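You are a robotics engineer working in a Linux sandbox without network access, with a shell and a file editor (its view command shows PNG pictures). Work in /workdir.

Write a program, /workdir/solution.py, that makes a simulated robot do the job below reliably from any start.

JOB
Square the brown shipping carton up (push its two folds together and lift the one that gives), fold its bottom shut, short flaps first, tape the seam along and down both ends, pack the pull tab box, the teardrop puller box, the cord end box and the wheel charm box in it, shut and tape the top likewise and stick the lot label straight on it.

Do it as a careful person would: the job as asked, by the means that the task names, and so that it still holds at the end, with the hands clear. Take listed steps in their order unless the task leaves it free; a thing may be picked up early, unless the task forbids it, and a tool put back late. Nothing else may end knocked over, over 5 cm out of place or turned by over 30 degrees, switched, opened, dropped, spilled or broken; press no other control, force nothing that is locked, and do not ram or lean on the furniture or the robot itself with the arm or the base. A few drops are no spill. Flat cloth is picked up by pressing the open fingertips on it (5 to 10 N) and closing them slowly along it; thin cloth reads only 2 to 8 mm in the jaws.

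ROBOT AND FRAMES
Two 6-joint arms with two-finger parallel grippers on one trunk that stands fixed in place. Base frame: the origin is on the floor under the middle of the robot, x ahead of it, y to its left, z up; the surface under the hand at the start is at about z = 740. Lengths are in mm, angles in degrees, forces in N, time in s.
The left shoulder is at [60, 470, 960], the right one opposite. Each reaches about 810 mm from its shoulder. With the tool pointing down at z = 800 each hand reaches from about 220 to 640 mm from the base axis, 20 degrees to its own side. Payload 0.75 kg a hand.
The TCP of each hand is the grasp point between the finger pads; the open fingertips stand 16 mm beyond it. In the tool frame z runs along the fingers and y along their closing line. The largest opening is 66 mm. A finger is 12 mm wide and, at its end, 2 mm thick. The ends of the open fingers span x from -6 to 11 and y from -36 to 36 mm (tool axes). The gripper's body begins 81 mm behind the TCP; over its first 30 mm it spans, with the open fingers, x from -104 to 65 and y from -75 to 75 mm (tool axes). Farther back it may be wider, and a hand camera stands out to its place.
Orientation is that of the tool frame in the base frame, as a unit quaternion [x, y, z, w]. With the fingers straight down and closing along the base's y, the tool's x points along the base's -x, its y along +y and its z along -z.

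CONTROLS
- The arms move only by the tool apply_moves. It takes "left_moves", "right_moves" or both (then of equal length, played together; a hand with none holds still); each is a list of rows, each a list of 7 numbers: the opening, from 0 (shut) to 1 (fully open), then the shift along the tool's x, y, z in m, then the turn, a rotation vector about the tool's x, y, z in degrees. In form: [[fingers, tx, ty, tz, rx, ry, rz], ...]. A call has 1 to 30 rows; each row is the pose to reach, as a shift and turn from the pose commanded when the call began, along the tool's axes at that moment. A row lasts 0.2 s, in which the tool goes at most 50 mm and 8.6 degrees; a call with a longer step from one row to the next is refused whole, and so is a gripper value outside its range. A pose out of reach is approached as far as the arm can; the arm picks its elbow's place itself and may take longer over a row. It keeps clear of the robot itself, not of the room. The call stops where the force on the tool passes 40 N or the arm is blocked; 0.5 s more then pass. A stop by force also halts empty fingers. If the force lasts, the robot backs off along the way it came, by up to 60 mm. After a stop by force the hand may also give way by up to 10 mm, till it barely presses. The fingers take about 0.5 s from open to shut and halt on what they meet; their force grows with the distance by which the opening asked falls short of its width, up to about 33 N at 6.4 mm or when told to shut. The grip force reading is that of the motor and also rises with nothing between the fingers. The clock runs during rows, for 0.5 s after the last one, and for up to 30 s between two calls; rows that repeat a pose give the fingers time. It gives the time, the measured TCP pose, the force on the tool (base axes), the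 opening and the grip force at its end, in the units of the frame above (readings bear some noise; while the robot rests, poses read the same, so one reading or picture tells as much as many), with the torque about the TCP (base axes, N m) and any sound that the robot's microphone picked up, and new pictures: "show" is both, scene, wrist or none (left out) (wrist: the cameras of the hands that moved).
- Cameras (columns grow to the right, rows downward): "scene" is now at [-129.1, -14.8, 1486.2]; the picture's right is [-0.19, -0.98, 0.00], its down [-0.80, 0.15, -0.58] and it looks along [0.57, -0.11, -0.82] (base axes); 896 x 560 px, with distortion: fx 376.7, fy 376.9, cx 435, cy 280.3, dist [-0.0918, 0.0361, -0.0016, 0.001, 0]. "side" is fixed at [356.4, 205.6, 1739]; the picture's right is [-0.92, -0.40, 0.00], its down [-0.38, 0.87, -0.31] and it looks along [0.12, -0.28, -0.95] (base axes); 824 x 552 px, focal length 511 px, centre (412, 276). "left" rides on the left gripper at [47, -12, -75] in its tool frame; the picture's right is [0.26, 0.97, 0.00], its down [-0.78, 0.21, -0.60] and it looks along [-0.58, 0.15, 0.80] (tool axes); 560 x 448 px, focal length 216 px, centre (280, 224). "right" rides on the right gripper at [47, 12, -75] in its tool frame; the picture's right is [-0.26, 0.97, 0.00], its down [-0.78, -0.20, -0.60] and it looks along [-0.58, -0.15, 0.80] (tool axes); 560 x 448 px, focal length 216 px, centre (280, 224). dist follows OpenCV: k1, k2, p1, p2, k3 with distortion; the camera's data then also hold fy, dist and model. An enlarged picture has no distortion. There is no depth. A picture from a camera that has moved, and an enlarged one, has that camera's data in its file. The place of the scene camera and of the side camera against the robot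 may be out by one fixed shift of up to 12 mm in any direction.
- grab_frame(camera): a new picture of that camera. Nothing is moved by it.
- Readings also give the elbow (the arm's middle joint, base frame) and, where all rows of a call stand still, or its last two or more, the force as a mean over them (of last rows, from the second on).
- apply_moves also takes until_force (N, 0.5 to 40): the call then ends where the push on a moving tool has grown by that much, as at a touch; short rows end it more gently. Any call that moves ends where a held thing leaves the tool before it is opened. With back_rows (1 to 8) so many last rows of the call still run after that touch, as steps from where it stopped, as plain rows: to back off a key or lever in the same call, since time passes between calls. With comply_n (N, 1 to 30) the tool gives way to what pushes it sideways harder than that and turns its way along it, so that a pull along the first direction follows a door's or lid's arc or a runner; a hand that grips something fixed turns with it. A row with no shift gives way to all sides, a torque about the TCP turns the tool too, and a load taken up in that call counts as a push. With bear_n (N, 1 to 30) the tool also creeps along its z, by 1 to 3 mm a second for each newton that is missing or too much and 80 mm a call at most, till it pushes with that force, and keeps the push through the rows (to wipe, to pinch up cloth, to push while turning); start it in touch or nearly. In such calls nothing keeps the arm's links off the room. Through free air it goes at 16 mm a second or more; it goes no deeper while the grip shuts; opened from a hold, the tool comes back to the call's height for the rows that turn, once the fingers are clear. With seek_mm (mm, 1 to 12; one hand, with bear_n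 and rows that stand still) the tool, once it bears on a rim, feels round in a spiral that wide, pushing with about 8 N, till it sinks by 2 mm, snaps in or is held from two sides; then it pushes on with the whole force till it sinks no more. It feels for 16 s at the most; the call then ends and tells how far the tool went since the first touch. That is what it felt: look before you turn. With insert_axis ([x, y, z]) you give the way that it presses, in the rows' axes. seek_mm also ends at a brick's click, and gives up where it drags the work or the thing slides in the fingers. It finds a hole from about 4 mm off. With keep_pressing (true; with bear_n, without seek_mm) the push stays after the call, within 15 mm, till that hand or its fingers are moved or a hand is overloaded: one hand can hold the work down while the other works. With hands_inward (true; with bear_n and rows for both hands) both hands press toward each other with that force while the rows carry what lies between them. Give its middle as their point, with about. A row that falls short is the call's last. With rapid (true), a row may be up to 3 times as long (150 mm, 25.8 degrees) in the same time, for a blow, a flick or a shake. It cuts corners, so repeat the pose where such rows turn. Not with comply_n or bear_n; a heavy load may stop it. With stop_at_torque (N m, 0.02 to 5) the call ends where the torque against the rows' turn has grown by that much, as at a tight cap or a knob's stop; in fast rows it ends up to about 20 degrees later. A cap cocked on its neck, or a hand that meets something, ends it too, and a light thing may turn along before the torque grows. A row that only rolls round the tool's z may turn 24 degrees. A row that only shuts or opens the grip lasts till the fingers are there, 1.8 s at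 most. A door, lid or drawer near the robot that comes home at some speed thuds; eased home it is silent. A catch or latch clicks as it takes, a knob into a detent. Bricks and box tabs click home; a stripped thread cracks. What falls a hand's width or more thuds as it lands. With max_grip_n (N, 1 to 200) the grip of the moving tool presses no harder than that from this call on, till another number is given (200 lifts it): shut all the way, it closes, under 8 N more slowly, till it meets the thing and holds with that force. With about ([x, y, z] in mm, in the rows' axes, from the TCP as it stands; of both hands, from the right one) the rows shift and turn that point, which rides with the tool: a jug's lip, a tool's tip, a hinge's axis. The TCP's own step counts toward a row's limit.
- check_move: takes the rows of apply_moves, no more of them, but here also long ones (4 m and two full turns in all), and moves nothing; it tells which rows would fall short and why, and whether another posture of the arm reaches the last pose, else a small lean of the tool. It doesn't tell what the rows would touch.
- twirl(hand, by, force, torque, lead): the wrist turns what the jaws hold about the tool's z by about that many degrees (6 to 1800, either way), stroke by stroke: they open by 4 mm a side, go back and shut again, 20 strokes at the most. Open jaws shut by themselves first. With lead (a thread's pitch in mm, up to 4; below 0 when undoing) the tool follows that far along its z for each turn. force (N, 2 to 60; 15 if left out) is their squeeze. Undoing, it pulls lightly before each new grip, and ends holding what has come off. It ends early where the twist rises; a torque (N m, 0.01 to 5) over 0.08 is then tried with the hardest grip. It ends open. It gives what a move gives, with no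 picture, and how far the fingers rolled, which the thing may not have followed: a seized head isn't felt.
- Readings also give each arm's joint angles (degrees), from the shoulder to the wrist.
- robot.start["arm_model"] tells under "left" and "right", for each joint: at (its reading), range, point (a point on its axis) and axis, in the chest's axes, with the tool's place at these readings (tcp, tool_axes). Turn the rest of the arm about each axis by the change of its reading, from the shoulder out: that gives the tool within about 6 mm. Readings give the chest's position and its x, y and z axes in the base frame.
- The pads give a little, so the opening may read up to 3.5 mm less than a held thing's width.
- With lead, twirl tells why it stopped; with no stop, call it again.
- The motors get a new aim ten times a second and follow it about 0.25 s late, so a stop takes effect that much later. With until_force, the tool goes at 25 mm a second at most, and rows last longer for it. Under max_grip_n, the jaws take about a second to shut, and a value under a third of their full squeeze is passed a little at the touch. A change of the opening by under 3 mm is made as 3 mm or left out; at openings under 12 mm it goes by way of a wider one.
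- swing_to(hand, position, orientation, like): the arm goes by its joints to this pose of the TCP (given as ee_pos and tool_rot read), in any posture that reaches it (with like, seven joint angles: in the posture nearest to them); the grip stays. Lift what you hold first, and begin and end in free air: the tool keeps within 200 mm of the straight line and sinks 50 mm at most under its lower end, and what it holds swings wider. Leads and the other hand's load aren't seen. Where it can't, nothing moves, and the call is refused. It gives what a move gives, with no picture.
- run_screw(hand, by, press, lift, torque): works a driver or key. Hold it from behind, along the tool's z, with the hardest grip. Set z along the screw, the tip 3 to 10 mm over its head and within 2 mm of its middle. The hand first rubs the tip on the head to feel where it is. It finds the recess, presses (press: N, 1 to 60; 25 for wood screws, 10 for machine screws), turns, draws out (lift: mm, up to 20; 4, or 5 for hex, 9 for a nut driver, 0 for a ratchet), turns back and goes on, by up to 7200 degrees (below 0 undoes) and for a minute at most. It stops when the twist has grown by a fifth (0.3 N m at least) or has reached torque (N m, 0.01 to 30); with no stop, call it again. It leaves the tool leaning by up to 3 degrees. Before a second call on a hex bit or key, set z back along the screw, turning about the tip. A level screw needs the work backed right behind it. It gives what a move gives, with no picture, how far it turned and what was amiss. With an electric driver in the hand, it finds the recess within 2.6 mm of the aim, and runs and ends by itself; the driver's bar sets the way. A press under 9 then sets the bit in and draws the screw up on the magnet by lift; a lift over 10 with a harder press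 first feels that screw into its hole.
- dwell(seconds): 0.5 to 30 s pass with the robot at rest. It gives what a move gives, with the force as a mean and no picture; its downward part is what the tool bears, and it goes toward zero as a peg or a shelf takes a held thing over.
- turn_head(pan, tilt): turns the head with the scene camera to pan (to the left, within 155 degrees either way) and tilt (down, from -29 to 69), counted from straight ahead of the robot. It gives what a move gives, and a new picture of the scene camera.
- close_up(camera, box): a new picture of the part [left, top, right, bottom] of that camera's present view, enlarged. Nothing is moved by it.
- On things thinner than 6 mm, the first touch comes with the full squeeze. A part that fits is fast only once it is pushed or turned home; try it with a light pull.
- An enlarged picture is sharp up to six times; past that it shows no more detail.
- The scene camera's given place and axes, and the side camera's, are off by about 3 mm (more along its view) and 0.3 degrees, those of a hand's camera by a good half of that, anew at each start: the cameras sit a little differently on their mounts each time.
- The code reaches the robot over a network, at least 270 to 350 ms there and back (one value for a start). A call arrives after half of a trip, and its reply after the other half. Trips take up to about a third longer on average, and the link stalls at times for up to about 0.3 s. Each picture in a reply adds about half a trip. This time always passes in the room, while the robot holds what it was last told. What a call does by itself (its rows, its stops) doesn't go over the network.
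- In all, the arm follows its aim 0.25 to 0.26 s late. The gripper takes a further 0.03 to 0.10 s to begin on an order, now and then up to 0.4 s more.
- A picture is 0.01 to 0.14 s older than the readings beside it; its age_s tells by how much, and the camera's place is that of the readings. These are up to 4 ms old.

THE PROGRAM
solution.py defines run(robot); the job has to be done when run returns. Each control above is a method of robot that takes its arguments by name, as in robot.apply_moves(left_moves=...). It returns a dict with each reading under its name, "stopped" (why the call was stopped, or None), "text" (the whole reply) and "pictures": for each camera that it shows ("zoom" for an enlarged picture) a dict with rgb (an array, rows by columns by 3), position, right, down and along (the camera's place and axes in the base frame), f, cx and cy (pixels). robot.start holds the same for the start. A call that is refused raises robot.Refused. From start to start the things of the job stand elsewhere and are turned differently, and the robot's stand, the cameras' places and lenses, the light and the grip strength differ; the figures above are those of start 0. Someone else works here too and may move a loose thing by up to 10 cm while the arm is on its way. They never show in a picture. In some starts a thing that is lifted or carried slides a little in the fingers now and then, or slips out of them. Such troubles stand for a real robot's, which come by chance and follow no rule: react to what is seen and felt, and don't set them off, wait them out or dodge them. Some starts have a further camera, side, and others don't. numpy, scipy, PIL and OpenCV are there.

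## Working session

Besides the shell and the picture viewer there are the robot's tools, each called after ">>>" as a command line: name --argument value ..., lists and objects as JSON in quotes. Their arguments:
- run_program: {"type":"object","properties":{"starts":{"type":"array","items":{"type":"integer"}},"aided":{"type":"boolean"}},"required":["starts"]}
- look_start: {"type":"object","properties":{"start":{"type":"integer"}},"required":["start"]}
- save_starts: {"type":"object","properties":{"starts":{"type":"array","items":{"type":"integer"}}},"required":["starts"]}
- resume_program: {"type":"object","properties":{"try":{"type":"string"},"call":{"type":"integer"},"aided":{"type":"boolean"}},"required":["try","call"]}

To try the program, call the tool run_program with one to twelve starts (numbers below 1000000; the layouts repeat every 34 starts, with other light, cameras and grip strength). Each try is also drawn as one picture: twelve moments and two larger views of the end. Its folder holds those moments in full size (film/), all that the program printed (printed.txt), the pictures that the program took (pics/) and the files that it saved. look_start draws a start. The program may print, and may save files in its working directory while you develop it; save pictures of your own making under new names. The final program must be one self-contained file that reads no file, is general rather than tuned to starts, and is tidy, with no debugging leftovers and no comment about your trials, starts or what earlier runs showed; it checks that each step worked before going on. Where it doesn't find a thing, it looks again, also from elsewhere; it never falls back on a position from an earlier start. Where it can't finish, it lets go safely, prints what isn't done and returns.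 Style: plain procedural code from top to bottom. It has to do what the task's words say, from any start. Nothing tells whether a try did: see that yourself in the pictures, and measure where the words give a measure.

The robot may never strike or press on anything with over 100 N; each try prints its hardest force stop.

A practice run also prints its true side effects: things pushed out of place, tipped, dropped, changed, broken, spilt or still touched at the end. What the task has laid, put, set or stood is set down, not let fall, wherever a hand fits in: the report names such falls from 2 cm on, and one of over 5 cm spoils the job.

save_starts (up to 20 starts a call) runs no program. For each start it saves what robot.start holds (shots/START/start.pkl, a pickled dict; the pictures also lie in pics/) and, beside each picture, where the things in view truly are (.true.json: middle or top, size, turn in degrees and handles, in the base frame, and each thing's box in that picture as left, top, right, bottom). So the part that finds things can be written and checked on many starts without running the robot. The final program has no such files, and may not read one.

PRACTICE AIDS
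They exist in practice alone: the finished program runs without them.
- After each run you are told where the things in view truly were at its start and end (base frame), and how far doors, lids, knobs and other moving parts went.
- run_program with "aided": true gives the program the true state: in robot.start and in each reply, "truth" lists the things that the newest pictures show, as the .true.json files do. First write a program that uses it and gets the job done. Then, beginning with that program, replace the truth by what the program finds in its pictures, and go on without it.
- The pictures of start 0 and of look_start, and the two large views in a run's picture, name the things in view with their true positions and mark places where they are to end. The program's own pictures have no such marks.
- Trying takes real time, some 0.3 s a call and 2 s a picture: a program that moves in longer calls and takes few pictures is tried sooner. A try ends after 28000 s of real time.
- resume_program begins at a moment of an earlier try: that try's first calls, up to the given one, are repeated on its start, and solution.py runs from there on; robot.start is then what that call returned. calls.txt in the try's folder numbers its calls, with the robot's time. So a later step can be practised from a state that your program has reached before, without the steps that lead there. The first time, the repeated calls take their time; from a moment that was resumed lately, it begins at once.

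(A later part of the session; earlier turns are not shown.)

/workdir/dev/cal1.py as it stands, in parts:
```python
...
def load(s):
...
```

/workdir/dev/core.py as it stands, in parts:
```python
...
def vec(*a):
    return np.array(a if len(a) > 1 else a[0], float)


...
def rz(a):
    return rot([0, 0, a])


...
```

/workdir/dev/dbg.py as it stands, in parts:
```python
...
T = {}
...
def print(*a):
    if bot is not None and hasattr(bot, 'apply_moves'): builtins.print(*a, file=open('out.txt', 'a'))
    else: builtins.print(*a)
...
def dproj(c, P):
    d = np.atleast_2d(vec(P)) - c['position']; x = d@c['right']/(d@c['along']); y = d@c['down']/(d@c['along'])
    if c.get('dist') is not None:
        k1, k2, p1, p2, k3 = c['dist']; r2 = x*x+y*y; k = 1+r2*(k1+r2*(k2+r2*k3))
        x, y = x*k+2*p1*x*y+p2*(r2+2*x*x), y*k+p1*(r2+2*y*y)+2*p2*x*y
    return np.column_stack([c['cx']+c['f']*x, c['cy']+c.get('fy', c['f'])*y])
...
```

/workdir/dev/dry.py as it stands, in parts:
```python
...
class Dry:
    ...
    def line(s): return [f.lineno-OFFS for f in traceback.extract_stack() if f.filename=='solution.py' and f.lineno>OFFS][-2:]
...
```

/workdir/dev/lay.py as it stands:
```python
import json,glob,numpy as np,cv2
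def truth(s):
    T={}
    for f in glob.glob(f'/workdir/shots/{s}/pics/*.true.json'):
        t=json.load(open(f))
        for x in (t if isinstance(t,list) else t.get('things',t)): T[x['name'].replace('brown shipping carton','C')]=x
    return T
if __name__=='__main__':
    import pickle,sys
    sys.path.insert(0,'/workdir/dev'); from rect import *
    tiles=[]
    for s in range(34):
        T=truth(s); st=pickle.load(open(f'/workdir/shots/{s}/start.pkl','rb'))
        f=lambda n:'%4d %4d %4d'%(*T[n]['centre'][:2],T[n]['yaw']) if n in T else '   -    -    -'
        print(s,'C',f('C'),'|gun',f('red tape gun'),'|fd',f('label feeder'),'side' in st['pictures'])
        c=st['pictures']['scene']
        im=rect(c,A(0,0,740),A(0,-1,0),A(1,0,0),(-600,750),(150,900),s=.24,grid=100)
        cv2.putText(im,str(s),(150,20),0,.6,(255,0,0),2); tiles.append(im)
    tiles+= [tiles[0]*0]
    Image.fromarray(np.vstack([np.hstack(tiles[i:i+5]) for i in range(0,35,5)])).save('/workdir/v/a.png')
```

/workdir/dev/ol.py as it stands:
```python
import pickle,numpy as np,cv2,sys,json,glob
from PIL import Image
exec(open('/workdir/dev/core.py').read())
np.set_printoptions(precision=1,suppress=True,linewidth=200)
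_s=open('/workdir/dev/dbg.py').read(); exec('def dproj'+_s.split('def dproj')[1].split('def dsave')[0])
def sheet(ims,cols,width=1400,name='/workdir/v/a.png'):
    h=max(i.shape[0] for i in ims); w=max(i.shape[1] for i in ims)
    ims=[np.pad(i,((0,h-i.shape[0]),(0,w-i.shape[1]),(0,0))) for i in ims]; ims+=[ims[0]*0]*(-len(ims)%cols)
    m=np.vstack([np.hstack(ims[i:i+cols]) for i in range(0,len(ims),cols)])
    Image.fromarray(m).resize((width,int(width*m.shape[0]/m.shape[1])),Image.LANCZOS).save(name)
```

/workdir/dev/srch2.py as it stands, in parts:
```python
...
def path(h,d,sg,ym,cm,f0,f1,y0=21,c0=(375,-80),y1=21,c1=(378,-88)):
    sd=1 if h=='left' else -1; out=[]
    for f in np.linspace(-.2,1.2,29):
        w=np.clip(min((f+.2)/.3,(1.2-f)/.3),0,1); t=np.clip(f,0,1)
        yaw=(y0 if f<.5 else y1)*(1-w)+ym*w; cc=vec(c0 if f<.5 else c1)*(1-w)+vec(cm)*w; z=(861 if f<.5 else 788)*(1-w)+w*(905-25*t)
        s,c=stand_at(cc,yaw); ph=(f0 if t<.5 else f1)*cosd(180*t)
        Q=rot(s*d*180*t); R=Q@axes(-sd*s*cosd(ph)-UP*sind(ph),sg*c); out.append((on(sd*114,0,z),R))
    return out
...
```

>>> run_program --starts '[29,4,27,6,15,20,9,21]' --aided true

```text
start 29: the program ran to its end; ended at 56 s after 37 calls; force stops 0; side effects: none; picture: runs/063_start29/film.png
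truly, at the start (base frame, mm): pull tab box middle [355.0, 142.0, 757.0], turned -127.0 degrees; brown shipping carton inside top [474.0, -34.0, 818.0], turned -92.0 degrees; teardrop puller box middle [342.0, 263.0, 757.0], turned 54.0 degrees; cord end box middle [557.0, 146.0, 757.0], turned -133.0 degrees; wheel charm box middle [495.0, 263.0, 757.0], turned 129.0 degrees; lot label middle [654.0, 215.0, 815.0], turned -90.0 degrees; brown shipping carton left bottom flap middle [435.0, 2.0, 748.0], turned to 0.0 degrees (shut 90.0, open 0.0); brown shipping carton front bottom flap middle [430.0, -33.0, 742.0], turned to 0.0 degrees (shut 90.0, open 0.0); brown shipping carton back bottom flap middle [425.0, -182.0, 751.0], turned to 0.0 degrees (shut 90.0, open 0.0); brown shipping carton right bottom flap middle [428.0, -218.0, 744.0], turned to -0.0 degrees (shut 90.0, open 0.0); brown shipping carton left wall middle [515.0, 0.0, 748.0], turned to 2.0 degrees (shut 90.0, open 0.0); brown shipping carton back wall middle [509.0, -185.0, 751.0], turned to 178.0 degrees (shut 90.0, open 0.0); brown shipping carton left top flap middle [595.0, -3.0, 748.0], turned to 0.0 degrees (shut 90.0, open 0.0); label feeder middle [680.0, 215.0, 777.0], turned -90.0 degrees; brown shipping carton front top flap middle [597.0, -38.0, 742.0], turned to 0.0 degrees (shut 90.0, open 0.0)
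truly, at the end (base frame, mm): pull tab box middle [355.0, 142.0, 757.0], turned -127.0 degrees; brown shipping carton inside top [474.0, -34.0, 818.0], turned -92.0 degrees; teardrop puller box middle [342.0, 263.0, 757.0], turned 54.0 degrees; cord end box middle [557.0, 146.0, 757.0], turned -133.0 degrees; wheel charm box middle [495.0, 263.0, 757.0], turned 129.0 degrees; lot label middle [654.0, 215.0, 815.0], turned -90.0 degrees; red tape gun middle [507.0, -491.0, 769.0], turned 7.0 degrees
truly, parts that move: brown shipping carton left bottom flap turns from 90 (shut) to 0 (open) degrees: 0 at the start, 0 to 0 on the way, 0 at the end; brown shipping carton front bottom flap turns from 90 (shut) to 0 (open) degrees: 0 at the start, 0 to 0 on the way, 0 at the end; brown shipping carton back bottom flap turns from 90 (shut) to 0 (open) degrees: 0 at the start, 0 to 0 on the way, 0 at the end; brown shipping carton right bottom flap turns from 90 (shut) to 0 (open) degrees: -0 at the start, -0 to -0 on the way, -0 at the end; brown shipping carton left wall turns from 90 (shut) to 0 (open) degrees: 2 at the start, 2 to 2 on the way, 2 at the end; brown shipping carton back wall turns from 90 (shut) to 0 (open) degrees: 178 at the start, 178 to 178 on the way, 178 at the end; brown shipping carton left top flap turns from 90 (shut) to 0 (open) degrees: 0 at the start, 0 to 0 on the way, 0 at the end; brown shipping carton front top flap turns from 90 (shut) to 0 (open) degrees: 0 at the start, 0 to 0 on the way, 0 at the end

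start 4: the program ran to its end; ended at 59 s after 37 calls; force stops 0; side effects: none; picture: runs/063_start4/film.png
truly, at the start (base frame, mm): brown shipping carton middle [439.0, -120.0, 742.0], turned -91.0 degrees; pull tab box middle [327.0, 118.0, 757.0], turned 171.0 degrees; brown shipping carton inside top [399.0, -120.0, 818.0], turned -91.0 degrees; teardrop puller box middle [356.0, 240.0, 757.0], turned 120.0 degrees; cord end box middle [472.0, 70.0, 757.0], turned 18.0 degrees; wheel charm box middle [484.0, 258.0, 757.0], turned -24.0 degrees; lot label middle [587.0, 166.0, 815.0], turned -90.0 degrees; brown shipping carton left bottom flap middle [359.0, -84.0, 748.0], turned to 0.0 degrees (shut 90.0, open 0.0); brown shipping carton front bottom flap middle [355.0, -119.0, 742.0], turned to 0.0 degrees (shut 90.0, open 0.0); label feeder middle [613.0, 167.0, 777.0], turned -90.0 degrees; brown shipping carton left wall middle [439.0, -85.0, 748.0], turned to 2.0 degrees (shut 90.0, open 0.0); brown shipping carton back bottom flap middle [354.0, -269.0, 751.0], turned to 0.0 degrees (shut 90.0, open 0.0); brown shipping carton left top flap middle [519.0, -86.0, 748.0], turned to 0.0 degrees (shut 90.0, open 0.0); brown shipping carton front top flap middle [523.0, -121.0, 742.0], turned to 0.0 degrees (shut 90.0, open 0.0); brown shipping carton back wall middle [437.0, -270.0, 751.0], turned to 178.0 degrees (shut 90.0, open 0.0)
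truly, at the end (base frame, mm): brown shipping carton middle [439.0, -120.0, 742.0], turned -91.0 degrees; pull tab box middle [327.0, 118.0, 757.0], turned 171.0 degrees; brown shipping carton inside top [399.0, -120.0, 818.0], turned -91.0 degrees; teardrop puller box middle [356.0, 240.0, 757.0], turned 120.0 degrees; cord end box middle [472.0, 70.0, 757.0], turned 18.0 degrees; wheel charm box middle [484.0, 258.0, 757.0], turned -24.0 degrees; lot label middle [587.0, 166.0, 815.0], turned -90.0 degrees; red tape gun middle [430.0, -498.0, 769.0], turned 6.0 degrees; brown shipping carton right bottom flap middle [357.0, -305.0, 744.0], turned to -0.0 degrees (shut 90.0, open 0.0); brown shipping carton back bottom flap middle [354.0, -269.0, 751.0], turned to 0.0 degrees (shut 90.0, open 0.0); brown shipping carton right wall middle [437.0, -305.0, 744.0], turned to 2.0 degrees (shut 90.0, open 0.0); brown shipping carton back wall middle [437.0, -270.0, 751.0], turned to 178.0 degrees (shut 90.0, open 0.0)
truly, parts that move: brown shipping carton left bottom flap turns from 90 (shut) to 0 (open) degrees: 0 at the start, 0 to 0 on the way, 0 at the end; brown shipping carton front bottom flap turns from 90 (shut) to 0 (open) degrees: 0 at the start, 0 to 0 on the way, 0 at the end; brown shipping carton left wall turns from 90 (shut) to 0 (open) degrees: 2 at the start, 2 to 2 on the way, 2 at the end; brown shipping carton back bottom flap turns from 90 (shut) to 0 (open) degrees: 0 at the start, 0 to 0 on the way, 0 at the end; brown shipping carton left top flap turns from 90 (shut) to 0 (open) degrees: 0 at the start, 0 to 0 on the way, 0 at the end; brown shipping carton front top flap turns from 90 (shut) to 0 (open) degrees: 0 at the start, 0 to 0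 on the way, 0 at the end; brown shipping carton back wall turns from 90 (shut) to 0 (open) degrees: 178 at the start, 178 to 178 on the way, 178 at the end; brown shipping carton right bottom flap turns from 90 (shut) to 0 (open) degrees: -0 at the start, -0 to -0 on the way, -0 at the end

start 27: the program ran to its end; ended at 56 s after 37 calls; force stops 0; side effects: none; picture: runs/063_start27/film.png
truly, at the start (base frame, mm): brown shipping carton middle [413.0, -130.0, 742.0], turned -95.0 degrees; pull tab box middle [299.0, 132.0, 757.0], turned -64.0 degrees; brown shipping carton inside top [373.0, -127.0, 818.0], turned -95.0 degrees; teardrop puller box middle [299.0, 277.0, 757.0], turned -96.0 degrees; cord end box middle [458.0, 186.0, 757.0], turned 2.0 degrees; wheel charm box middle [462.0, 280.0, 757.0], turned -137.0 degrees; lot label middle [594.0, 174.0, 815.0], turned -93.0 degrees; brown shipping carton left bottom flap middle [336.0, -89.0, 748.0], turned to 0.0 degrees (shut 90.0, open 0.0); brown shipping carton front bottom flap middle [329.0, -124.0, 742.0], turned to 0.0 degrees (shut 90.0, open 0.0); brown shipping carton left wall middle [416.0, -95.0, 748.0], turned to 2.0 degrees (shut 90.0, open 0.0); brown shipping carton left top flap middle [495.0, -102.0, 748.0], turned to 0.0 degrees (shut 90.0, open 0.0); brown shipping carton back bottom flap middle [318.0, -273.0, 751.0], turned to 0.0 degrees (shut 90.0, open 0.0); brown shipping carton front top flap middle [496.0, -137.0, 742.0], turned to 0.0 degrees (shut 90.0, open 0.0); label feeder middle [620.0, 172.0, 777.0], turned -93.0 degrees; brown shipping carton back wall middle [401.0, -280.0, 751.0], turned to 178.0 degrees (shut 90.0, open 0.0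)
truly, at the end (base frame, mm): brown shipping carton middle [413.0, -130.0, 742.0], turned -95.0 degrees; pull tab box middle [299.0, 132.0, 757.0], turned -64.0 degrees; brown shipping carton inside top [373.0, -127.0, 818.0], turned -95.0 degrees; teardrop puller box middle [299.0, 277.0, 757.0], turned -96.0 degrees; cord end box middle [458.0, 186.0, 757.0], turned 2.0 degrees; wheel charm box middle [462.0, 280.0, 757.0], turned -137.0 degrees; lot label middle [594.0, 174.0, 815.0], turned -93.0 degrees; brown shipping carton right bottom flap middle [319.0, -308.0, 744.0], turned to -0.0 degrees (shut 90.0, open 0.0); red tape gun middle [468.0, -456.0, 769.0], turned -12.0 degrees; brown shipping carton back bottom flap middle [318.0, -273.0, 751.0], turned to 0.0 degrees (shut 90.0, open 0.0); brown shipping carton back wall middle [401.0, -280.0, 751.0], turned to 178.0 degrees (shut 90.0, open 0.0)
truly, parts that move: brown shipping carton left bottom flap turns from 90 (shut) to 0 (open) degrees: 0 at the start, 0 to 0 on the way, 0 at the end; brown shipping carton front bottom flap turns from 90 (shut) to 0 (open) degrees: 0 at the start, 0 to 0 on the way, 0 at the end; brown shipping carton left wall turns from 90 (shut) to 0 (open) degrees: 2 at the start, 2 to 2 on the way, 2 at the end; brown shipping carton left top flap turns from 90 (shut) to 0 (open) degrees: 0 at the start, 0 to 0 on the way, 0 at the end; brown shipping carton back bottom flap turns from 90 (shut) to 0 (open) degrees: 0 at the start, 0 to 0 on the way, 0 at the end; brown shipping carton front top flap turns from 90 (shut) to 0 (open) degrees: 0 at the start, 0 to 0 on the way, 0 at the end; brown shipping carton back wall turns from 90 (shut) to 0 (open) degrees: 178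 at the start, 178 to 178 on the way, 178 at the end; brown shipping carton right bottom flap turns from 90 (shut) to 0 (open) degrees: -0 at the start, -0 to -0 on the way, -0 at the end

start 6: the program ran to its end; ended at 60 s after 36 calls; force stops 0; side effects: none; picture: runs/063_start6/film.png
truly, at the start (base frame, mm): brown shipping carton middle [370.0, -240.0, 742.0], turned -90.0 degrees; pull tab box middle [265.0, -31.0, 757.0], turned 176.0 degrees; brown shipping carton inside top [330.0, -240.0, 818.0], turned -90.0 degrees; teardrop puller box middle [265.0, 91.0, 757.0], turned -38.0 degrees; cord end box middle [458.0, -63.0, 757.0], turned 121.0 degrees; wheel charm box middle [423.0, 71.0, 757.0], turned -21.0 degrees; lot label middle [554.0, 15.0, 815.0], turned -90.0 degrees; brown shipping carton left wall middle [370.0, -205.0, 748.0], turned to 2.0 degrees (shut 90.0, open 0.0); brown shipping carton back wall middle [370.0, -390.0, 751.0], turned to 178.0 degrees (shut 90.0, open 0.0); brown shipping carton front top flap middle [454.0, -240.0, 742.0], turned to 0.0 degrees (shut 90.0, open 0.0); brown shipping carton left top flap middle [450.0, -205.0, 748.0], turned to 0.0 degrees (shut 90.0, open 0.0); brown shipping carton back top flap middle [454.0, -390.0, 751.0], turned to 0.0 degrees (shut 90.0, open 0.0); brown shipping carton left bottom flap middle [290.0, -205.0, 748.0], turned to 0.0 degrees (shut 90.0, open 0.0); brown shipping carton front bottom flap middle [286.0, -240.0, 742.0], turned to 0.0 degrees (shut 90.0, open 0.0); brown shipping carton back bottom flap middle [286.0, -390.0, 751.0], turned to 0.0 degrees (shut 90.0, open 0.0); label feeder middle [580.0, 15.0, 777.0], turned -90.0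 degrees
truly, at the end (base frame, mm): brown shipping carton middle [370.0, -240.0, 742.0], turned -90.0 degrees; pull tab box middle [265.0, -31.0, 757.0], turned 176.0 degrees; brown shipping carton inside top [330.0, -240.0, 818.0], turned -90.0 degrees; teardrop puller box middle [265.0, 91.0, 757.0], turned -38.0 degrees; cord end box middle [458.0, -63.0, 757.0], turned 121.0 degrees; wheel charm box middle [423.0, 71.0, 757.0], turned -21.0 degrees; lot label middle [554.0, 15.0, 815.0], turned -90.0 degrees; brown shipping carton back bottom flap middle [286.0, -390.0, 751.0], turned to 0.0 degrees (shut 90.0, open 0.0); brown shipping carton back wall middle [370.0, -390.0, 751.0], turned to 178.0 degrees (shut 90.0, open 0.0); red tape gun middle [400.0, -641.0, 769.0], turned 10.0 degrees; brown shipping carton back top flap middle [454.0, -390.0, 751.0], turned to 0.0 degrees (shut 90.0, open 0.0); brown shipping carton front bottom flap middle [286.0, -240.0, 742.0], turned to 0.0 degrees (shut 90.0, open 0.0); brown shipping carton left bottom flap middle [290.0, -205.0, 748.0], turned to 0.0 degrees (shut 90.0, open 0.0)
truly, parts that move: brown shipping carton left wall turns from 90 (shut) to 0 (open) degrees: 2 at the start, 2 to 2 on the way, 2 at the end; brown shipping carton back wall turns from 90 (shut) to 0 (open) degrees: 178 at the start, 178 to 178 on the way, 178 at the end; brown shipping carton front top flap turns from 90 (shut) to 0 (open) degrees: 0 at the start, 0 to 0 on the way, 0 at the end; brown shipping carton left top flap turns from 90 (shut) to 0 (open) degrees: 0 at the start, 0 to 0 on the way, 0 at the end; brown shipping carton back top flap turns from 90 (shut) to 0 (open) degrees: 0 at the start, 0 to 0 on the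 way, 0 at the end; brown shipping carton left bottom flap turns from 90 (shut) to 0 (open) degrees: 0 at the start, 0 to 0 on the way, 0 at the end; brown shipping carton front bottom flap turns from 90 (shut) to 0 (open) degrees: 0 at the start, 0 to 0 on the way, 0 at the end; brown shipping carton back bottom flap turns from 90 (shut) to 0 (open) degrees: 0 at the start, 0 to 0 on the way, 0 at the end

start 15: the program ran to its end; ended at 57 s after 37 calls; force stops 0; side effects: none; picture: runs/063_start15/film.png
truly, at the start (base frame, mm): brown shipping carton middle [509.0, -138.0, 742.0], turned -89.0 degrees; pull tab box middle [480.0, 93.0, 757.0], turned 41.0 degrees; brown shipping carton inside top [469.0, -139.0, 818.0], turned -89.0 degrees; teardrop puller box middle [401.0, 250.0, 757.0], turned 9.0 degrees; cord end box middle [600.0, 81.0, 757.0], turned 79.0 degrees; wheel charm box middle [598.0, 253.0, 757.0], turned -102.0 degrees; lot label middle [704.0, 158.0, 815.0], turned -89.0 degrees; brown shipping carton left bottom flap middle [429.0, -105.0, 748.0], turned to 0.0 degrees (shut 90.0, open 0.0); brown shipping carton front bottom flap middle [425.0, -140.0, 742.0], turned to 0.0 degrees (shut 90.0, open 0.0); brown shipping carton left wall middle [508.0, -103.0, 748.0], turned to 2.0 degrees (shut 90.0, open 0.0); brown shipping carton back bottom flap middle [428.0, -290.0, 751.0], turned to 0.0 degrees (shut 90.0, open 0.0); brown shipping carton right bottom flap middle [433.0, -325.0, 744.0], turned to -0.0 degrees (shut 90.0, open 0.0); label feeder middle [730.0, 158.0, 777.0], turned -89.0 degrees; brown shipping carton back wall middle [512.0, -288.0, 751.0], turned to 178.0 degrees (shut 90.0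, open 0.0); brown shipping carton left top flap middle [588.0, -102.0, 748.0], turned to 0.0 degrees (shut 90.0, open 0.0)
truly, at the end (base frame, mm): brown shipping carton middle [509.0, -138.0, 742.0], turned -89.0 degrees; pull tab box middle [480.0, 93.0, 757.0], turned 41.0 degrees; brown shipping carton inside top [469.0, -139.0, 818.0], turned -89.0 degrees; teardrop puller box middle [401.0, 250.0, 757.0], turned 9.0 degrees; cord end box middle [600.0, 81.0, 757.0], turned 79.0 degrees; wheel charm box middle [598.0, 253.0, 757.0], turned -102.0 degrees; lot label middle [704.0, 158.0, 815.0], turned -89.0 degrees; brown shipping carton right bottom flap middle [433.0, -325.0, 744.0], turned to -0.0 degrees (shut 90.0, open 0.0); brown shipping carton back bottom flap middle [428.0, -290.0, 751.0], turned to 0.0 degrees (shut 90.0, open 0.0); red tape gun middle [551.0, -537.0, 769.0], turned 4.0 degrees
truly, parts that move: brown shipping carton left bottom flap turns from 90 (shut) to 0 (open) degrees: 0 at the start, 0 to 0 on the way, 0 at the end; brown shipping carton front bottom flap turns from 90 (shut) to 0 (open) degrees: 0 at the start, 0 to 0 on the way, 0 at the end; brown shipping carton left wall turns from 90 (shut) to 0 (open) degrees: 2 at the start, 2 to 2 on the way, 2 at the end; brown shipping carton back bottom flap turns from 90 (shut) to 0 (open) degrees: 0 at the start, 0 to 0 on the way, 0 at the end; brown shipping carton right bottom flap turns from 90 (shut) to 0 (open) degrees: -0 at the start, -0 to -0 on the way, -0 at the end; brown shipping carton back wall turns from 90 (shut) to 0 (open) degrees: 178 at the start, 178 to 178 on the way, 178 at the end; brown shipping carton left top flap turns from 90 (shut) to 0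 (open) degrees: 0 at the start, 0 to 0 on the way, 0 at the end; brown shipping carton back top flap turns from 90 (shut) to 0 (open) degrees: 0 at the start, 0 to 0 on the way, 0 at the end

start 20: the program ran to its end; ended at 61 s after 37 calls; force stops 0; side effects: none; picture: runs/063_start20/film.png
truly, at the start (base frame, mm): brown shipping carton middle [449.0, -268.0, 742.0], turned -70.0 degrees; pull tab box middle [326.0, -18.0, 757.0], turned 177.0 degrees; brown shipping carton inside top [412.0, -282.0, 818.0], turned -70.0 degrees; teardrop puller box middle [314.0, 89.0, 757.0], turned -65.0 degrees; cord end box middle [507.0, 2.0, 757.0], turned 108.0 degrees; wheel charm box middle [453.0, 132.0, 757.0], turned -36.0 degrees; lot label middle [598.0, 69.0, 815.0], turned -90.0 degrees; brown shipping carton left bottom flap middle [362.0, -263.0, 748.0], turned to 0.0 degrees (shut 90.0, open 0.0); brown shipping carton left wall middle [437.0, -235.0, 748.0], turned to 2.0 degrees (shut 90.0, open 0.0); brown shipping carton front bottom flap middle [371.0, -297.0, 742.0], turned to 0.0 degrees (shut 90.0, open 0.0); brown shipping carton left top flap middle [512.0, -207.0, 748.0], turned to 0.0 degrees (shut 90.0, open 0.0); brown shipping carton front top flap middle [528.0, -239.0, 742.0], turned to 0.0 degrees (shut 90.0, open 0.0); brown shipping carton back bottom flap middle [423.0, -437.0, 751.0], turned to 0.0 degrees (shut 90.0, open 0.0); brown shipping carton back wall middle [501.0, -408.0, 751.0], turned to 178.0 degrees (shut 90.0, open 0.0); brown shipping carton back top flap middle [580.0, -379.0, 751.0], turned to 0.0 degrees (shut 90.0, open 0.0)
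truly, at the end (base frame, mm): brown shipping carton middle [449.0, -268.0, 742.0], turned -70.0 degrees; pull tab box middle [326.0, -18.0, 757.0], turned 177.0 degrees; brown shipping carton inside top [412.0, -282.0, 818.0], turned -70.0 degrees; teardrop puller box middle [314.0, 89.0, 757.0], turned -65.0 degrees; cord end box middle [507.0, 2.0, 757.0], turned 108.0 degrees; wheel charm box middle [453.0, 132.0, 757.0], turned -36.0 degrees; lot label middle [598.0, 69.0, 815.0], turned -90.0 degrees; brown shipping carton back bottom flap middle [423.0, -437.0, 751.0], turned to 0.0 degrees (shut 90.0, open 0.0); red tape gun middle [446.0, -610.0, 769.0], turned 11.0 degrees; brown shipping carton front bottom flap middle [371.0, -297.0, 742.0], turned to 0.0 degrees (shut 90.0, open 0.0); brown shipping carton back wall middle [501.0, -408.0, 751.0], turned to 178.0 degrees (shut 90.0, open 0.0); brown shipping carton left bottom flap middle [362.0, -263.0, 748.0], turned to 0.0 degrees (shut 90.0, open 0.0)
truly, parts that move: brown shipping carton left bottom flap turns from 90 (shut) to 0 (open) degrees: 0 at the start, 0 to 0 on the way, 0 at the end; brown shipping carton left wall turns from 90 (shut) to 0 (open) degrees: 2 at the start, 2 to 2 on the way, 2 at the end; brown shipping carton front bottom flap turns from 90 (shut) to 0 (open) degrees: 0 at the start, 0 to 0 on the way, 0 at the end; brown shipping carton left top flap turns from 90 (shut) to 0 (open) degrees: 0 at the start, 0 to 0 on the way, 0 at the end; brown shipping carton front top flap turns from 90 (shut) to 0 (open) degrees: 0 at the start, 0 to 0 on the way, 0 at the end; brown shipping carton back bottom flap turns from 90 (shut) to 0 (open) degrees: 0 at the start, 0 to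 0 on the way, 0 at the end; brown shipping carton back wall turns from 90 (shut) to 0 (open) degrees: 178 at the start, 178 to 178 on the way, 178 at the end; brown shipping carton back top flap turns from 90 (shut) to 0 (open) degrees: 0 at the start, 0 to 0 on the way, 0 at the end

start 9: the program ran to its end; ended at 62 s after 37 calls; force stops 0; side effects: none; picture: runs/063_start9/film.png
truly, at the start (base frame, mm): brown shipping carton middle [414.0, -77.0, 742.0], turned -72.0 degrees; pull tab box middle [322.0, 144.0, 757.0], turned -37.0 degrees; brown shipping carton inside top [376.0, -90.0, 818.0], turned -72.0 degrees; teardrop puller box middle [300.0, 264.0, 757.0], turned -175.0 degrees; cord end box middle [518.0, 163.0, 757.0], turned 101.0 degrees; wheel charm box middle [463.0, 288.0, 757.0], turned 156.0 degrees; lot label middle [604.0, 215.0, 815.0], turned -90.0 degrees; brown shipping carton left bottom flap middle [327.0, -69.0, 748.0], turned to 0.0 degrees (shut 90.0, open 0.0); brown shipping carton left wall middle [403.0, -44.0, 748.0], turned to 2.0 degrees (shut 90.0, open 0.0); brown shipping carton front bottom flap middle [334.0, -104.0, 742.0], turned to 0.0 degrees (shut 90.0, open 0.0); brown shipping carton left top flap middle [479.0, -19.0, 748.0], turned to 0.0 degrees (shut 90.0, open 0.0); brown shipping carton front top flap middle [493.0, -51.0, 742.0], turned to 0.0 degrees (shut 90.0, open 0.0); brown shipping carton back bottom flap middle [381.0, -246.0, 751.0], turned to 0.0 degrees (shut 90.0, open 0.0); brown shipping carton back wall middle [461.0, -220.0, 751.0], turned to 178.0 degrees (shut 90.0, open 0.0); brown shipping carton back top flap middle [540.0, -193.0, 751.0], turned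 to 0.0 degrees (shut 90.0, open 0.0); label feeder middle [630.0, 215.0, 777.0], turned -90.0 degrees
truly, at the end (base frame, mm): brown shipping carton middle [414.0, -77.0, 742.0], turned -72.0 degrees; pull tab box middle [322.0, 144.0, 757.0], turned -37.0 degrees; brown shipping carton inside top [376.0, -90.0, 818.0], turned -72.0 degrees; teardrop puller box middle [300.0, 264.0, 757.0], turned -175.0 degrees; cord end box middle [518.0, 163.0, 757.0], turned 101.0 degrees; wheel charm box middle [463.0, 288.0, 757.0], turned 156.0 degrees; lot label middle [604.0, 215.0, 815.0], turned -90.0 degrees; red tape gun middle [470.0, -390.0, 769.0], turned 4.0 degrees; brown shipping carton right bottom flap middle [396.0, -278.0, 744.0], turned to -0.0 degrees (shut 90.0, open 0.0); brown shipping carton back bottom flap middle [381.0, -246.0, 751.0], turned to 0.0 degrees (shut 90.0, open 0.0)
truly, parts that move: brown shipping carton left bottom flap turns from 90 (shut) to 0 (open) degrees: 0 at the start, 0 to 0 on the way, 0 at the end; brown shipping carton left wall turns from 90 (shut) to 0 (open) degrees: 2 at the start, 2 to 2 on the way, 2 at the end; brown shipping carton front bottom flap turns from 90 (shut) to 0 (open) degrees: 0 at the start, 0 to 0 on the way, 0 at the end; brown shipping carton left top flap turns from 90 (shut) to 0 (open) degrees: 0 at the start, 0 to 0 on the way, 0 at the end; brown shipping carton front top flap turns from 90 (shut) to 0 (open) degrees: 0 at the start, 0 to 0 on the way, 0 at the end; brown shipping carton back bottom flap turns from 90 (shut) to 0 (open) degrees: 0 at the start, 0 to 0 on the way, 0 at the end; brown shipping carton back wall turns from 90 (shut) to 0 (open) degrees: 178 at the start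, 178 to 178 on the way, 178 at the end; brown shipping carton back top flap turns from 90 (shut) to 0 (open) degrees: 0 at the start, 0 to 0 on the way, 0 at the end

start 21: the program ran to its end; ended at 57 s after 37 calls; force stops 0; side effects: none; picture: runs/063_start21/film.png
truly, at the start (base frame, mm): brown shipping carton middle [433.0, -234.0, 742.0], turned -118.0 degrees; pull tab box middle [312.0, -8.0, 757.0], turned -109.0 degrees; brown shipping carton inside top [398.0, -215.0, 818.0], turned -118.0 degrees; teardrop puller box middle [315.0, 148.0, 757.0], turned -82.0 degrees; cord end box middle [478.0, -8.0, 757.0], turned 48.0 degrees; wheel charm box middle [491.0, 132.0, 757.0], turned -58.0 degrees; lot label middle [605.0, 58.0, 815.0], turned -108.0 degrees; brown shipping carton front bottom flap middle [359.0, -194.0, 742.0], turned to 0.0 degrees (shut 90.0, open 0.0); brown shipping carton left bottom flap middle [379.0, -165.0, 748.0], turned to 0.0 degrees (shut 90.0, open 0.0); brown shipping carton back bottom flap middle [288.0, -327.0, 751.0], turned to 0.0 degrees (shut 90.0, open 0.0); brown shipping carton left wall middle [449.0, -203.0, 748.0], turned to 2.0 degrees (shut 90.0, open 0.0); brown shipping carton back wall middle [362.0, -366.0, 751.0], turned to 178.0 degrees (shut 90.0, open 0.0); brown shipping carton left top flap middle [520.0, -240.0, 748.0], turned to 0.0 degrees (shut 90.0, open 0.0); brown shipping carton front top flap middle [506.0, -273.0, 742.0], turned to 0.0 degrees (shut 90.0, open 0.0); brown shipping carton back top flap middle [436.0, -406.0, 751.0], turned to 0.0 degrees (shut 90.0, open 0.0); label feeder middle [630.0, 50.0, 777.0], turned -108.0 degrees
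truly, at the end (base frame, mm): brown shipping carton middle [433.0, -234.0, 742.0], turned -118.0 degrees; pull tab box middle [312.0, -8.0, 757.0], turned -109.0 degrees; brown shipping carton inside top [398.0, -215.0, 818.0], turned -118.0 degrees; teardrop puller box middle [315.0, 148.0, 757.0], turned -82.0 degrees; cord end box middle [478.0, -8.0, 757.0], turned 48.0 degrees; wheel charm box middle [491.0, 132.0, 757.0], turned -58.0 degrees; lot label middle [605.0, 58.0, 815.0], turned -108.0 degrees; brown shipping carton right bottom flap middle [275.0, -359.0, 744.0], turned to -0.0 degrees (shut 90.0, open 0.0); brown shipping carton back wall middle [362.0, -366.0, 751.0], turned to 178.0 degrees (shut 90.0, open 0.0); brown shipping carton back bottom flap middle [288.0, -327.0, 751.0], turned to 0.0 degrees (shut 90.0, open 0.0); brown shipping carton back top flap middle [436.0, -406.0, 751.0], turned to 0.0 degrees (shut 90.0, open 0.0); red tape gun middle [440.0, -634.0, 769.0], turned 2.0 degrees
truly, parts that move: brown shipping carton front bottom flap turns from 90 (shut) to 0 (open) degrees: 0 at the start, 0 to 0 on the way, 0 at the end; brown shipping carton left bottom flap turns from 90 (shut) to 0 (open) degrees: 0 at the start, 0 to 0 on the way, 0 at the end; brown shipping carton back bottom flap turns from 90 (shut) to 0 (open) degrees: 0 at the start, 0 to 0 on the way, 0 at the end; brown shipping carton left wall turns from 90 (shut) to 0 (open) degrees: 2 at the start, 2 to 2 on the way, 2 at the end; brown shipping carton back wall turns from 90 (shut) to 0 (open) degrees: 178 at the start, 178 to 178 on the way, 178 at the end; brown shipping carton left top flap turns from 90 (shut) to 0 (open) degrees: 0 at the start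, 0 to 0 on the way, 0 at the end; brown shipping carton front top flap turns from 90 (shut) to 0 (open) degrees: 0 at the start, 0 to 0 on the way, 0 at the end; brown shipping carton back top flap turns from 90 (shut) to 0 (open) degrees: 0 at the start, 0 to 0 on the way, 0 at the end
```

```bash
cd /workdir && cat >> dev/ol.py <<'E'
def loadcal(s,run='063'):
    D=pickle.load(open(f'/workdir/runs/{run}_start{s}/cal.pkl','rb'))
    for d in D:
        if 'pic' in d: d['pic']['rgb']=cv2.imdecode(d['pic']['rgb'],1)
    return D
def fitin(im,w,h):
    k=min(w/im.shape[1],h/im.shape[0]); return cv2.resize(im,None,fx=k,fy=k,interpolation=cv2.INTER_AREA)
E
python3 - <<'E'
exec(open('/workdir/dev/ol.py').read())
D=loadcal(15)
print([(d['tag'],d['pic']['rgb'].shape[:2],round(d['pic']['f'])) for d in D if 'pic' in d])
sheet([fitin(d['pic']['rgb'],300,240) for d in D if 'pic' in d],6,1700)
E
```

```text
[('scene', (560, 896), 484), ('table', (563, 896), 525), ('flat', (563, 896), 1682), ('red tape gun', (563, 896), 1756), ('lot label', (563, 896), 2956), ('pull tab box', (563, 896), 2965), ('teardrop puller box', (563, 896), 2631), ('cord end box', (563, 896), 3284), ('wheel charm box', (563, 896), 3174), ('left', (448, 560), 450), ('right', (448, 560), 431), ('left', (448, 560), 380), ('right', (448, 560), 309), ('left', (448, 560), 368), ('right', (448, 560), 296), ('left', (448, 560), 356), ('right', (448, 560), 323), ('left', (448, 560), 426), ('right', (448, 560), 275), ('left', (448, 560), 438), ('right', (448, 560), 281), ('left', (448, 560), 368), ('right', (448, 560), 327)]
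```

View /workdir/v/a.png

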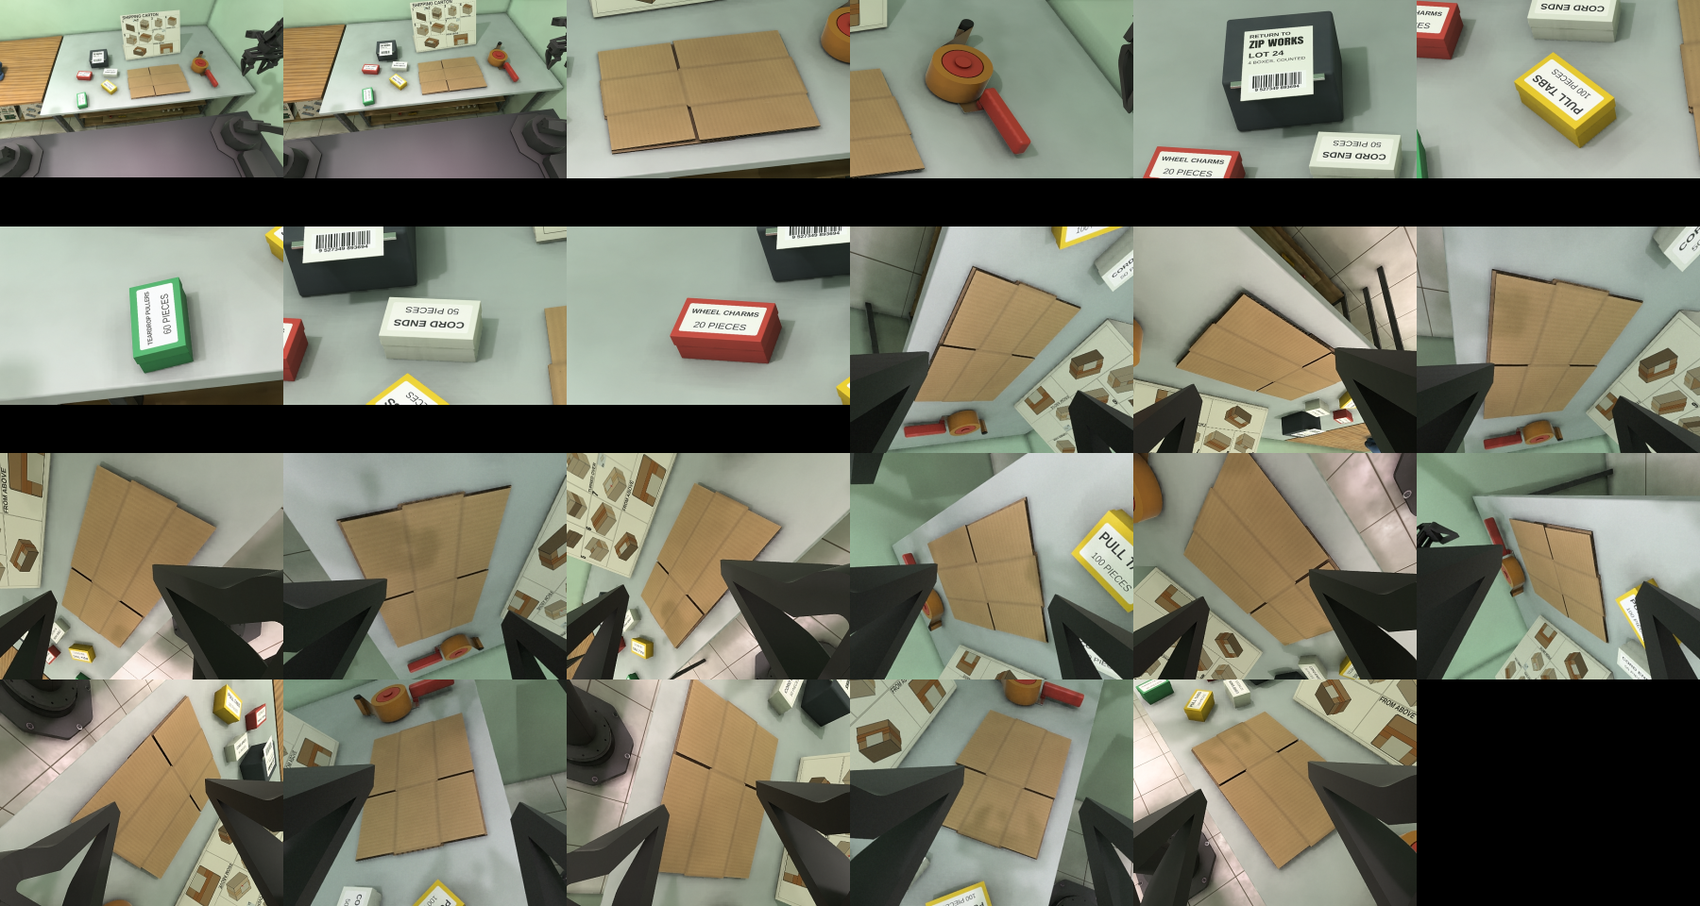

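```bash
cd /workdir && cat >> dev/ol.py <<'E'
def rectify(c,o,ex,ey,xr,yr,s=3,grid=20):
    xs=np.arange(xr[0],xr[1],1/s); ys=np.arange(yr[1],yr[0],-1/s)
    X,Y=np.meshgrid(xs,ys); P=vec(o)+X.reshape(-1,1)*vec(ex)+Y.reshape(-1,1)*vec(ey)
    uv=dproj(c,P).reshape(X.shape+(2,)).astype(np.float32)-0.5
    im=cv2.remap(c['rgb'],uv[...,0],uv[...,1],cv2.INTER_CUBIC)
    if grid:
        ov=im.copy()
        for x in range(int(np.ceil(xr[0]/grid)*grid),int(xr[1]),grid):
            u=int((x-xr[0])*s); cv2.line(ov,(u,0),(u,im.shape[0]),(0,255,255),1); cv2.putText(im,str(x),(u+1,10),0,.35,(255,255,0),1); cv2.putText(ov,str(x),(u+1,10),0,.35,(255,255,0),1)
        for y in range(int(np.ceil(yr[0]/grid)*grid),int(yr[1]),grid):
            v=int((yr[1]-y)*s); cv2.line(ov,(0,v),(im.shape[1],v),(0,255,255),1); cv2.putText(im,str(y),(0,v-1),0,.35,(255,255,0),1); cv2.putText(ov,str(y),(0,v-1),0,.35,(255,255,0),1)
        im=cv2.addWeighted(im,.8,ov,.2,0)
    return im
E
python3 - <<'E'
exec(open('/workdir/dev/ol.py').read())
D=loadcal(6); T=D[1]['truth']
for n,t in T.items():
    if n.startswith('C') or 'gun' in n: print(n,{k:v for k,v in t.items() if k not in('name','box','moves','shut_open')})
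w=[d for d in D if d['tag']=='right']; l=[d for d in D if d['tag']=='left']
sheet([fitin(D[3]['pic']['rgb'],900,600),fitin(w[4]['pic']['rgb'],900,600),fitin(l[0]['pic']['rgb'],900,600),fitin(D[4]['pic']['rgb'],900,600)],2,1600)
E
```

```text
C {'centre': [370.0, -240.0, 742.0], 'size': [220.0, 91.0, 4.0], 'yaw': -90.0, 'tilt': 0, 'foot_top_z': [740.0, 743.0]}
C inside {'top': [330.0, -240.0, 818.0], 'size': [208.0, 138.0], 'yaw': -90.0}
C back bottom flap {'centre': [286.0, -390.0, 751.0], 'handles': [[256.0, -426.0, 751.0]], 'axis': [0.0, -1.0, 0.0], 'pivot': [324.0, -390.0, 751.0], 'now': 0.0}
C back wall {'centre': [370.0, -390.0, 751.0], 'axis': [-1.0, 0.0, 0.0], 'pivot': [370.0, -500.0, 749.0], 'now': 178.0}
red tape gun {'centre': [400.0, -641.0, 769.0], 'size': [307.0, 125.0, 58.0], 'yaw': 10.0, 'tilt': 0, 'foot_top_z': [740.0, 798.0], 'handles': [[311.0, -674.0, 769.0]]}
C back top flap {'centre': [454.0, -390.0, 751.0], 'handles': [[484.0, -390.0, 751.0]], 'axis': [0.0, 1.0, 0.0], 'pivot': [416.0, -390.0, 751.0], 'now': 0.0}
C front bottom flap {'centre': [286.0, -240.0, 742.0], 'handles': [[256.0, -204.0, 742.0]], 'axis': [0.0, 1.0, 0.0], 'pivot': [324.0, -240.0, 742.0], 'now': 0.0}
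C left bottom flap {'centre': [290.0, -205.0, 748.0], 'handles': [[260.0, -229.0, 749.0]], 'axis': [0.0, -1.0, 0.03], 'pivot': [328.0, -205.0, 748.0], 'now': 0.0}
```

View /workdir/v/a.png

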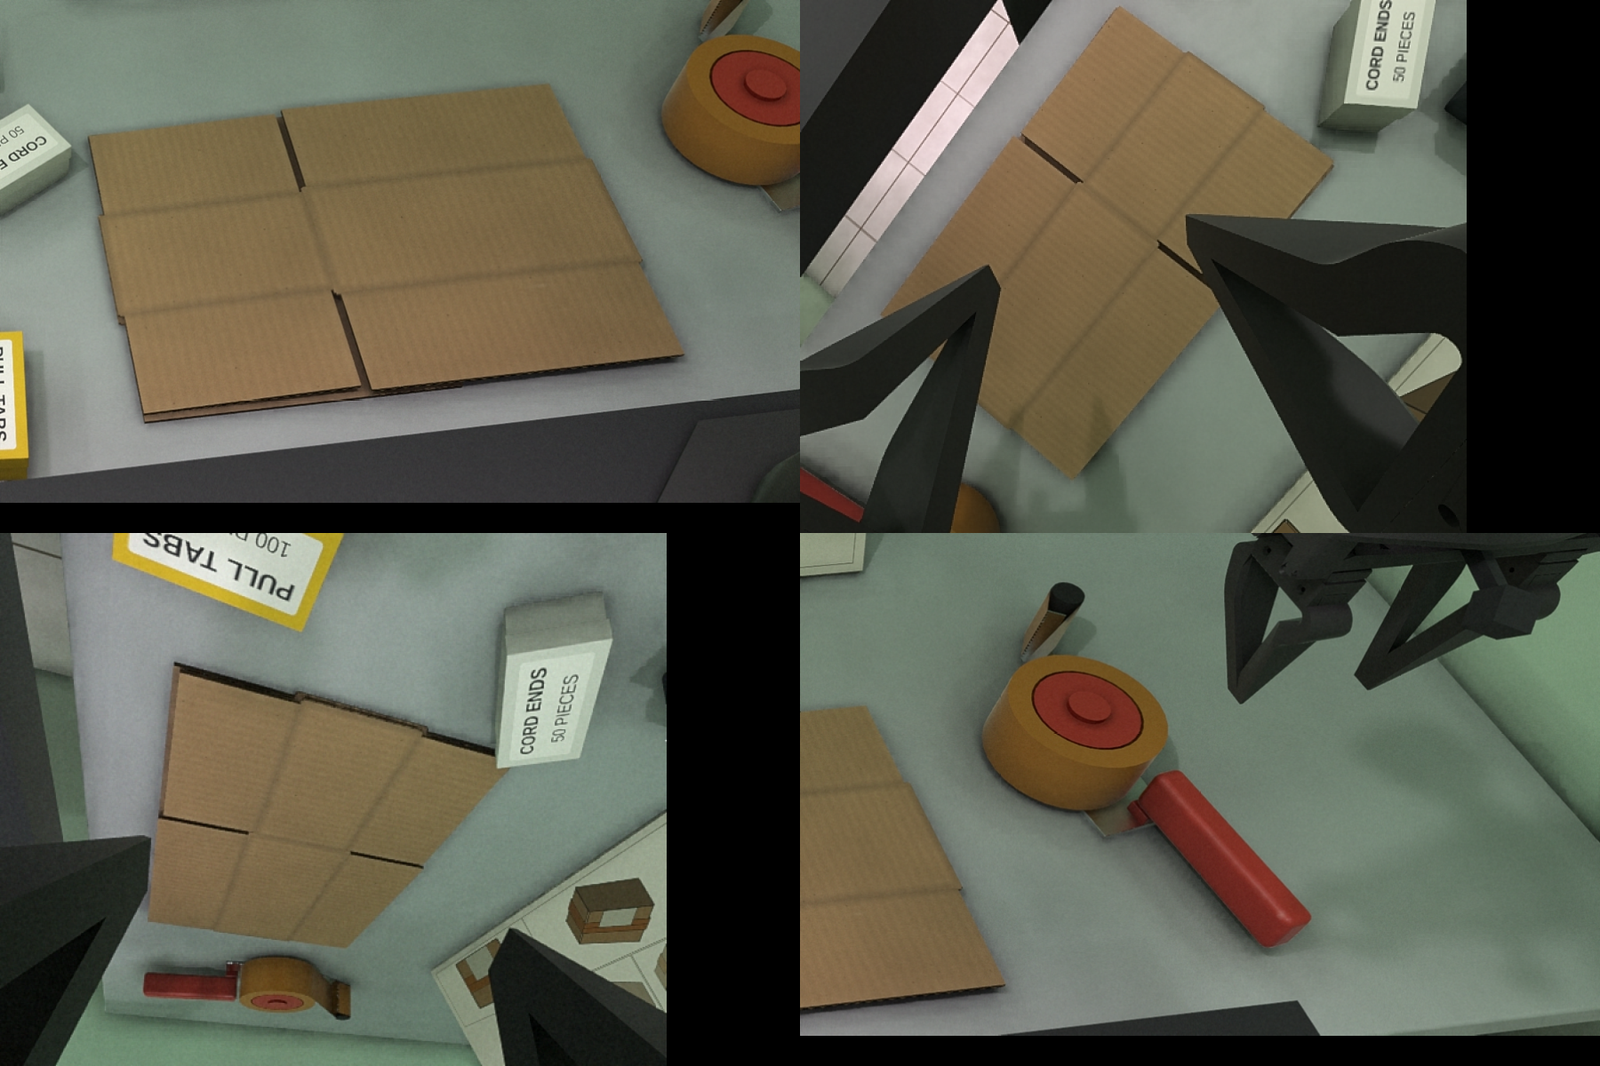

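```bash
cd /workdir && python3 - <<'E'
exec(open('/workdir/dev/ol.py').read())
sys.path.insert(0,'/workdir/dev')
from lay import truth
np.set_printoptions(precision=2)
acc={}
def samp(c,P):
    uv=dproj(c,P).astype(int); H,W=c['rgb'].shape[:2]; ok=(uv[:,0]>0)&(uv[:,0]<W)&(uv[:,1]>0)&(uv[:,1]<H)&((vec(P)-c['position'])@c['along']>20)
    return c['rgb'][uv[ok,1],uv[ok,0]].astype(float)+4
def feat(v): return np.array([np.log(v[0]/v[1]),np.log(v[1]/v[2]),v.mean()])
for s in range(34):
    st=pickle.load(open(f'/workdir/shots/{s}/start.pkl','rb')); T=truth(s)
    t=T['C inside']; C=rz(t['yaw']+90); o=vec(t['top'][0],t['top'][1],0)+C@vec(40,0,0)
    G=vec([o+C@vec(x,y,750) for x in range(-110,111,10) for y in range(-250,100,10)])
    Rg=vec([o+C@vec(x,y,740) for x in range(-150,151,10) for y in range(-290,141,10) if abs(x)>135 or y<-275 or y>125])
    for cam in ('scene','left','right'):
        c=st['pictures'][cam]; v=samp(c,G); v=v[(np.log(v[:,0]/v[:,2])>.3)]; r=samp(c,Rg); r=r[(r.mean(1)>85)&(np.abs(np.log(r[:,0]/r[:,2]))<.3)]
        if len(v)<40 or len(r)<20: continue
        tb=np.median(r,0); acc.setdefault(cam+' table',[]).append(feat(tb)); acc.setdefault(cam+' carton',[]).append(feat(np.median(v,0))); acc.setdefault(cam+' carton/t',[]).append(feat(np.median(v,0)/tb))
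        if cam=='scene':
            for n in ['pull tab box','teardrop puller box','cord end box','wheel charm box']:
                b=T[n]; P=vec([vec(b['centre'])+rz(b['yaw'])@vec(x,y,17) for x in range(-44,45,2) for y in range(-25,26,2)])
                v=samp(c,P); sat=np.log(v.max(1)/v.min(1)); col=np.median(v[sat>=np.percentile(sat,75)],0) if n[0]!='c' else np.median(v,0)
                acc.setdefault(n,[]).append(feat(col)); acc.setdefault(n+'/t',[]).append(feat(col/tb))
for k,v in acc.items(): v=vec(v); print(f'{k:24s}',len(v),v.min(0),np.median(v,0),v.max(0))
E
```

```text
scene table              34 [ -0.12   0.02 123.33] [ -0.07   0.07 148.17] [ -0.02   0.14 199.33]
scene carton             34 [ 0.11  0.32 94.67] [  0.17   0.38 111.5 ] [  0.21   0.45 153.67]
scene carton/t           34 [0.19 0.28 0.7 ] [0.23 0.31 0.77] [0.26 0.33 0.82]
pull tab box             34 [  0.01   0.57 126.33] [  0.11   0.91 157.67] [  0.17   1.28 207.67]
pull tab box/t           34 [0.05 0.52 0.67] [0.19 0.85 1.07] [0.25 1.23 1.23]
teardrop puller box      34 [-0.69  0.22 88.33] [ -0.55   0.39 109.33] [ -0.34   0.48 163.83]
teardrop puller box/t    34 [-0.65  0.18  0.47] [-0.48  0.31  0.76] [-0.28  0.44  0.89]
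cord end box             34 [ -0.09   0.01 168.67] [ -0.04   0.09 211.58] [  0.     0.14 256.17]
cord end box/t           34 [-0.   -0.04  1.12] [0.03 0.01 1.46] [0.08 0.06 1.59]
wheel charm box          34 [ 0.37  0.06 87.  ] [  0.66   0.14 105.  ] [  0.83   0.27 163.33]
wheel charm box/t        34 [0.43 0.01 0.57] [0.75 0.06 0.73] [0.87 0.15 0.91]
left table               32 [ -0.11  -0.02 108.33] [ -0.06   0.05 154.08] [  0.     0.13 190.17]
left carton              32 [ 0.1   0.32 84.33] [  0.17   0.37 114.67] [  0.22   0.45 139.33]
left carton/t            32 [0.17 0.28 0.66] [0.22 0.31 0.75] [0.27 0.35 0.87]
right table              34 [ -0.1    0.01 123.67] [ -0.05   0.07 157.83] [  0.04   0.16 220.5 ]
right carton             34 [ 0.11  0.32 93.  ] [  0.18   0.38 122.33] [  0.26   0.49 155.33]
right carton/t           34 [0.17 0.3  0.66] [0.23 0.31 0.77] [0.26 0.37 0.83]
```

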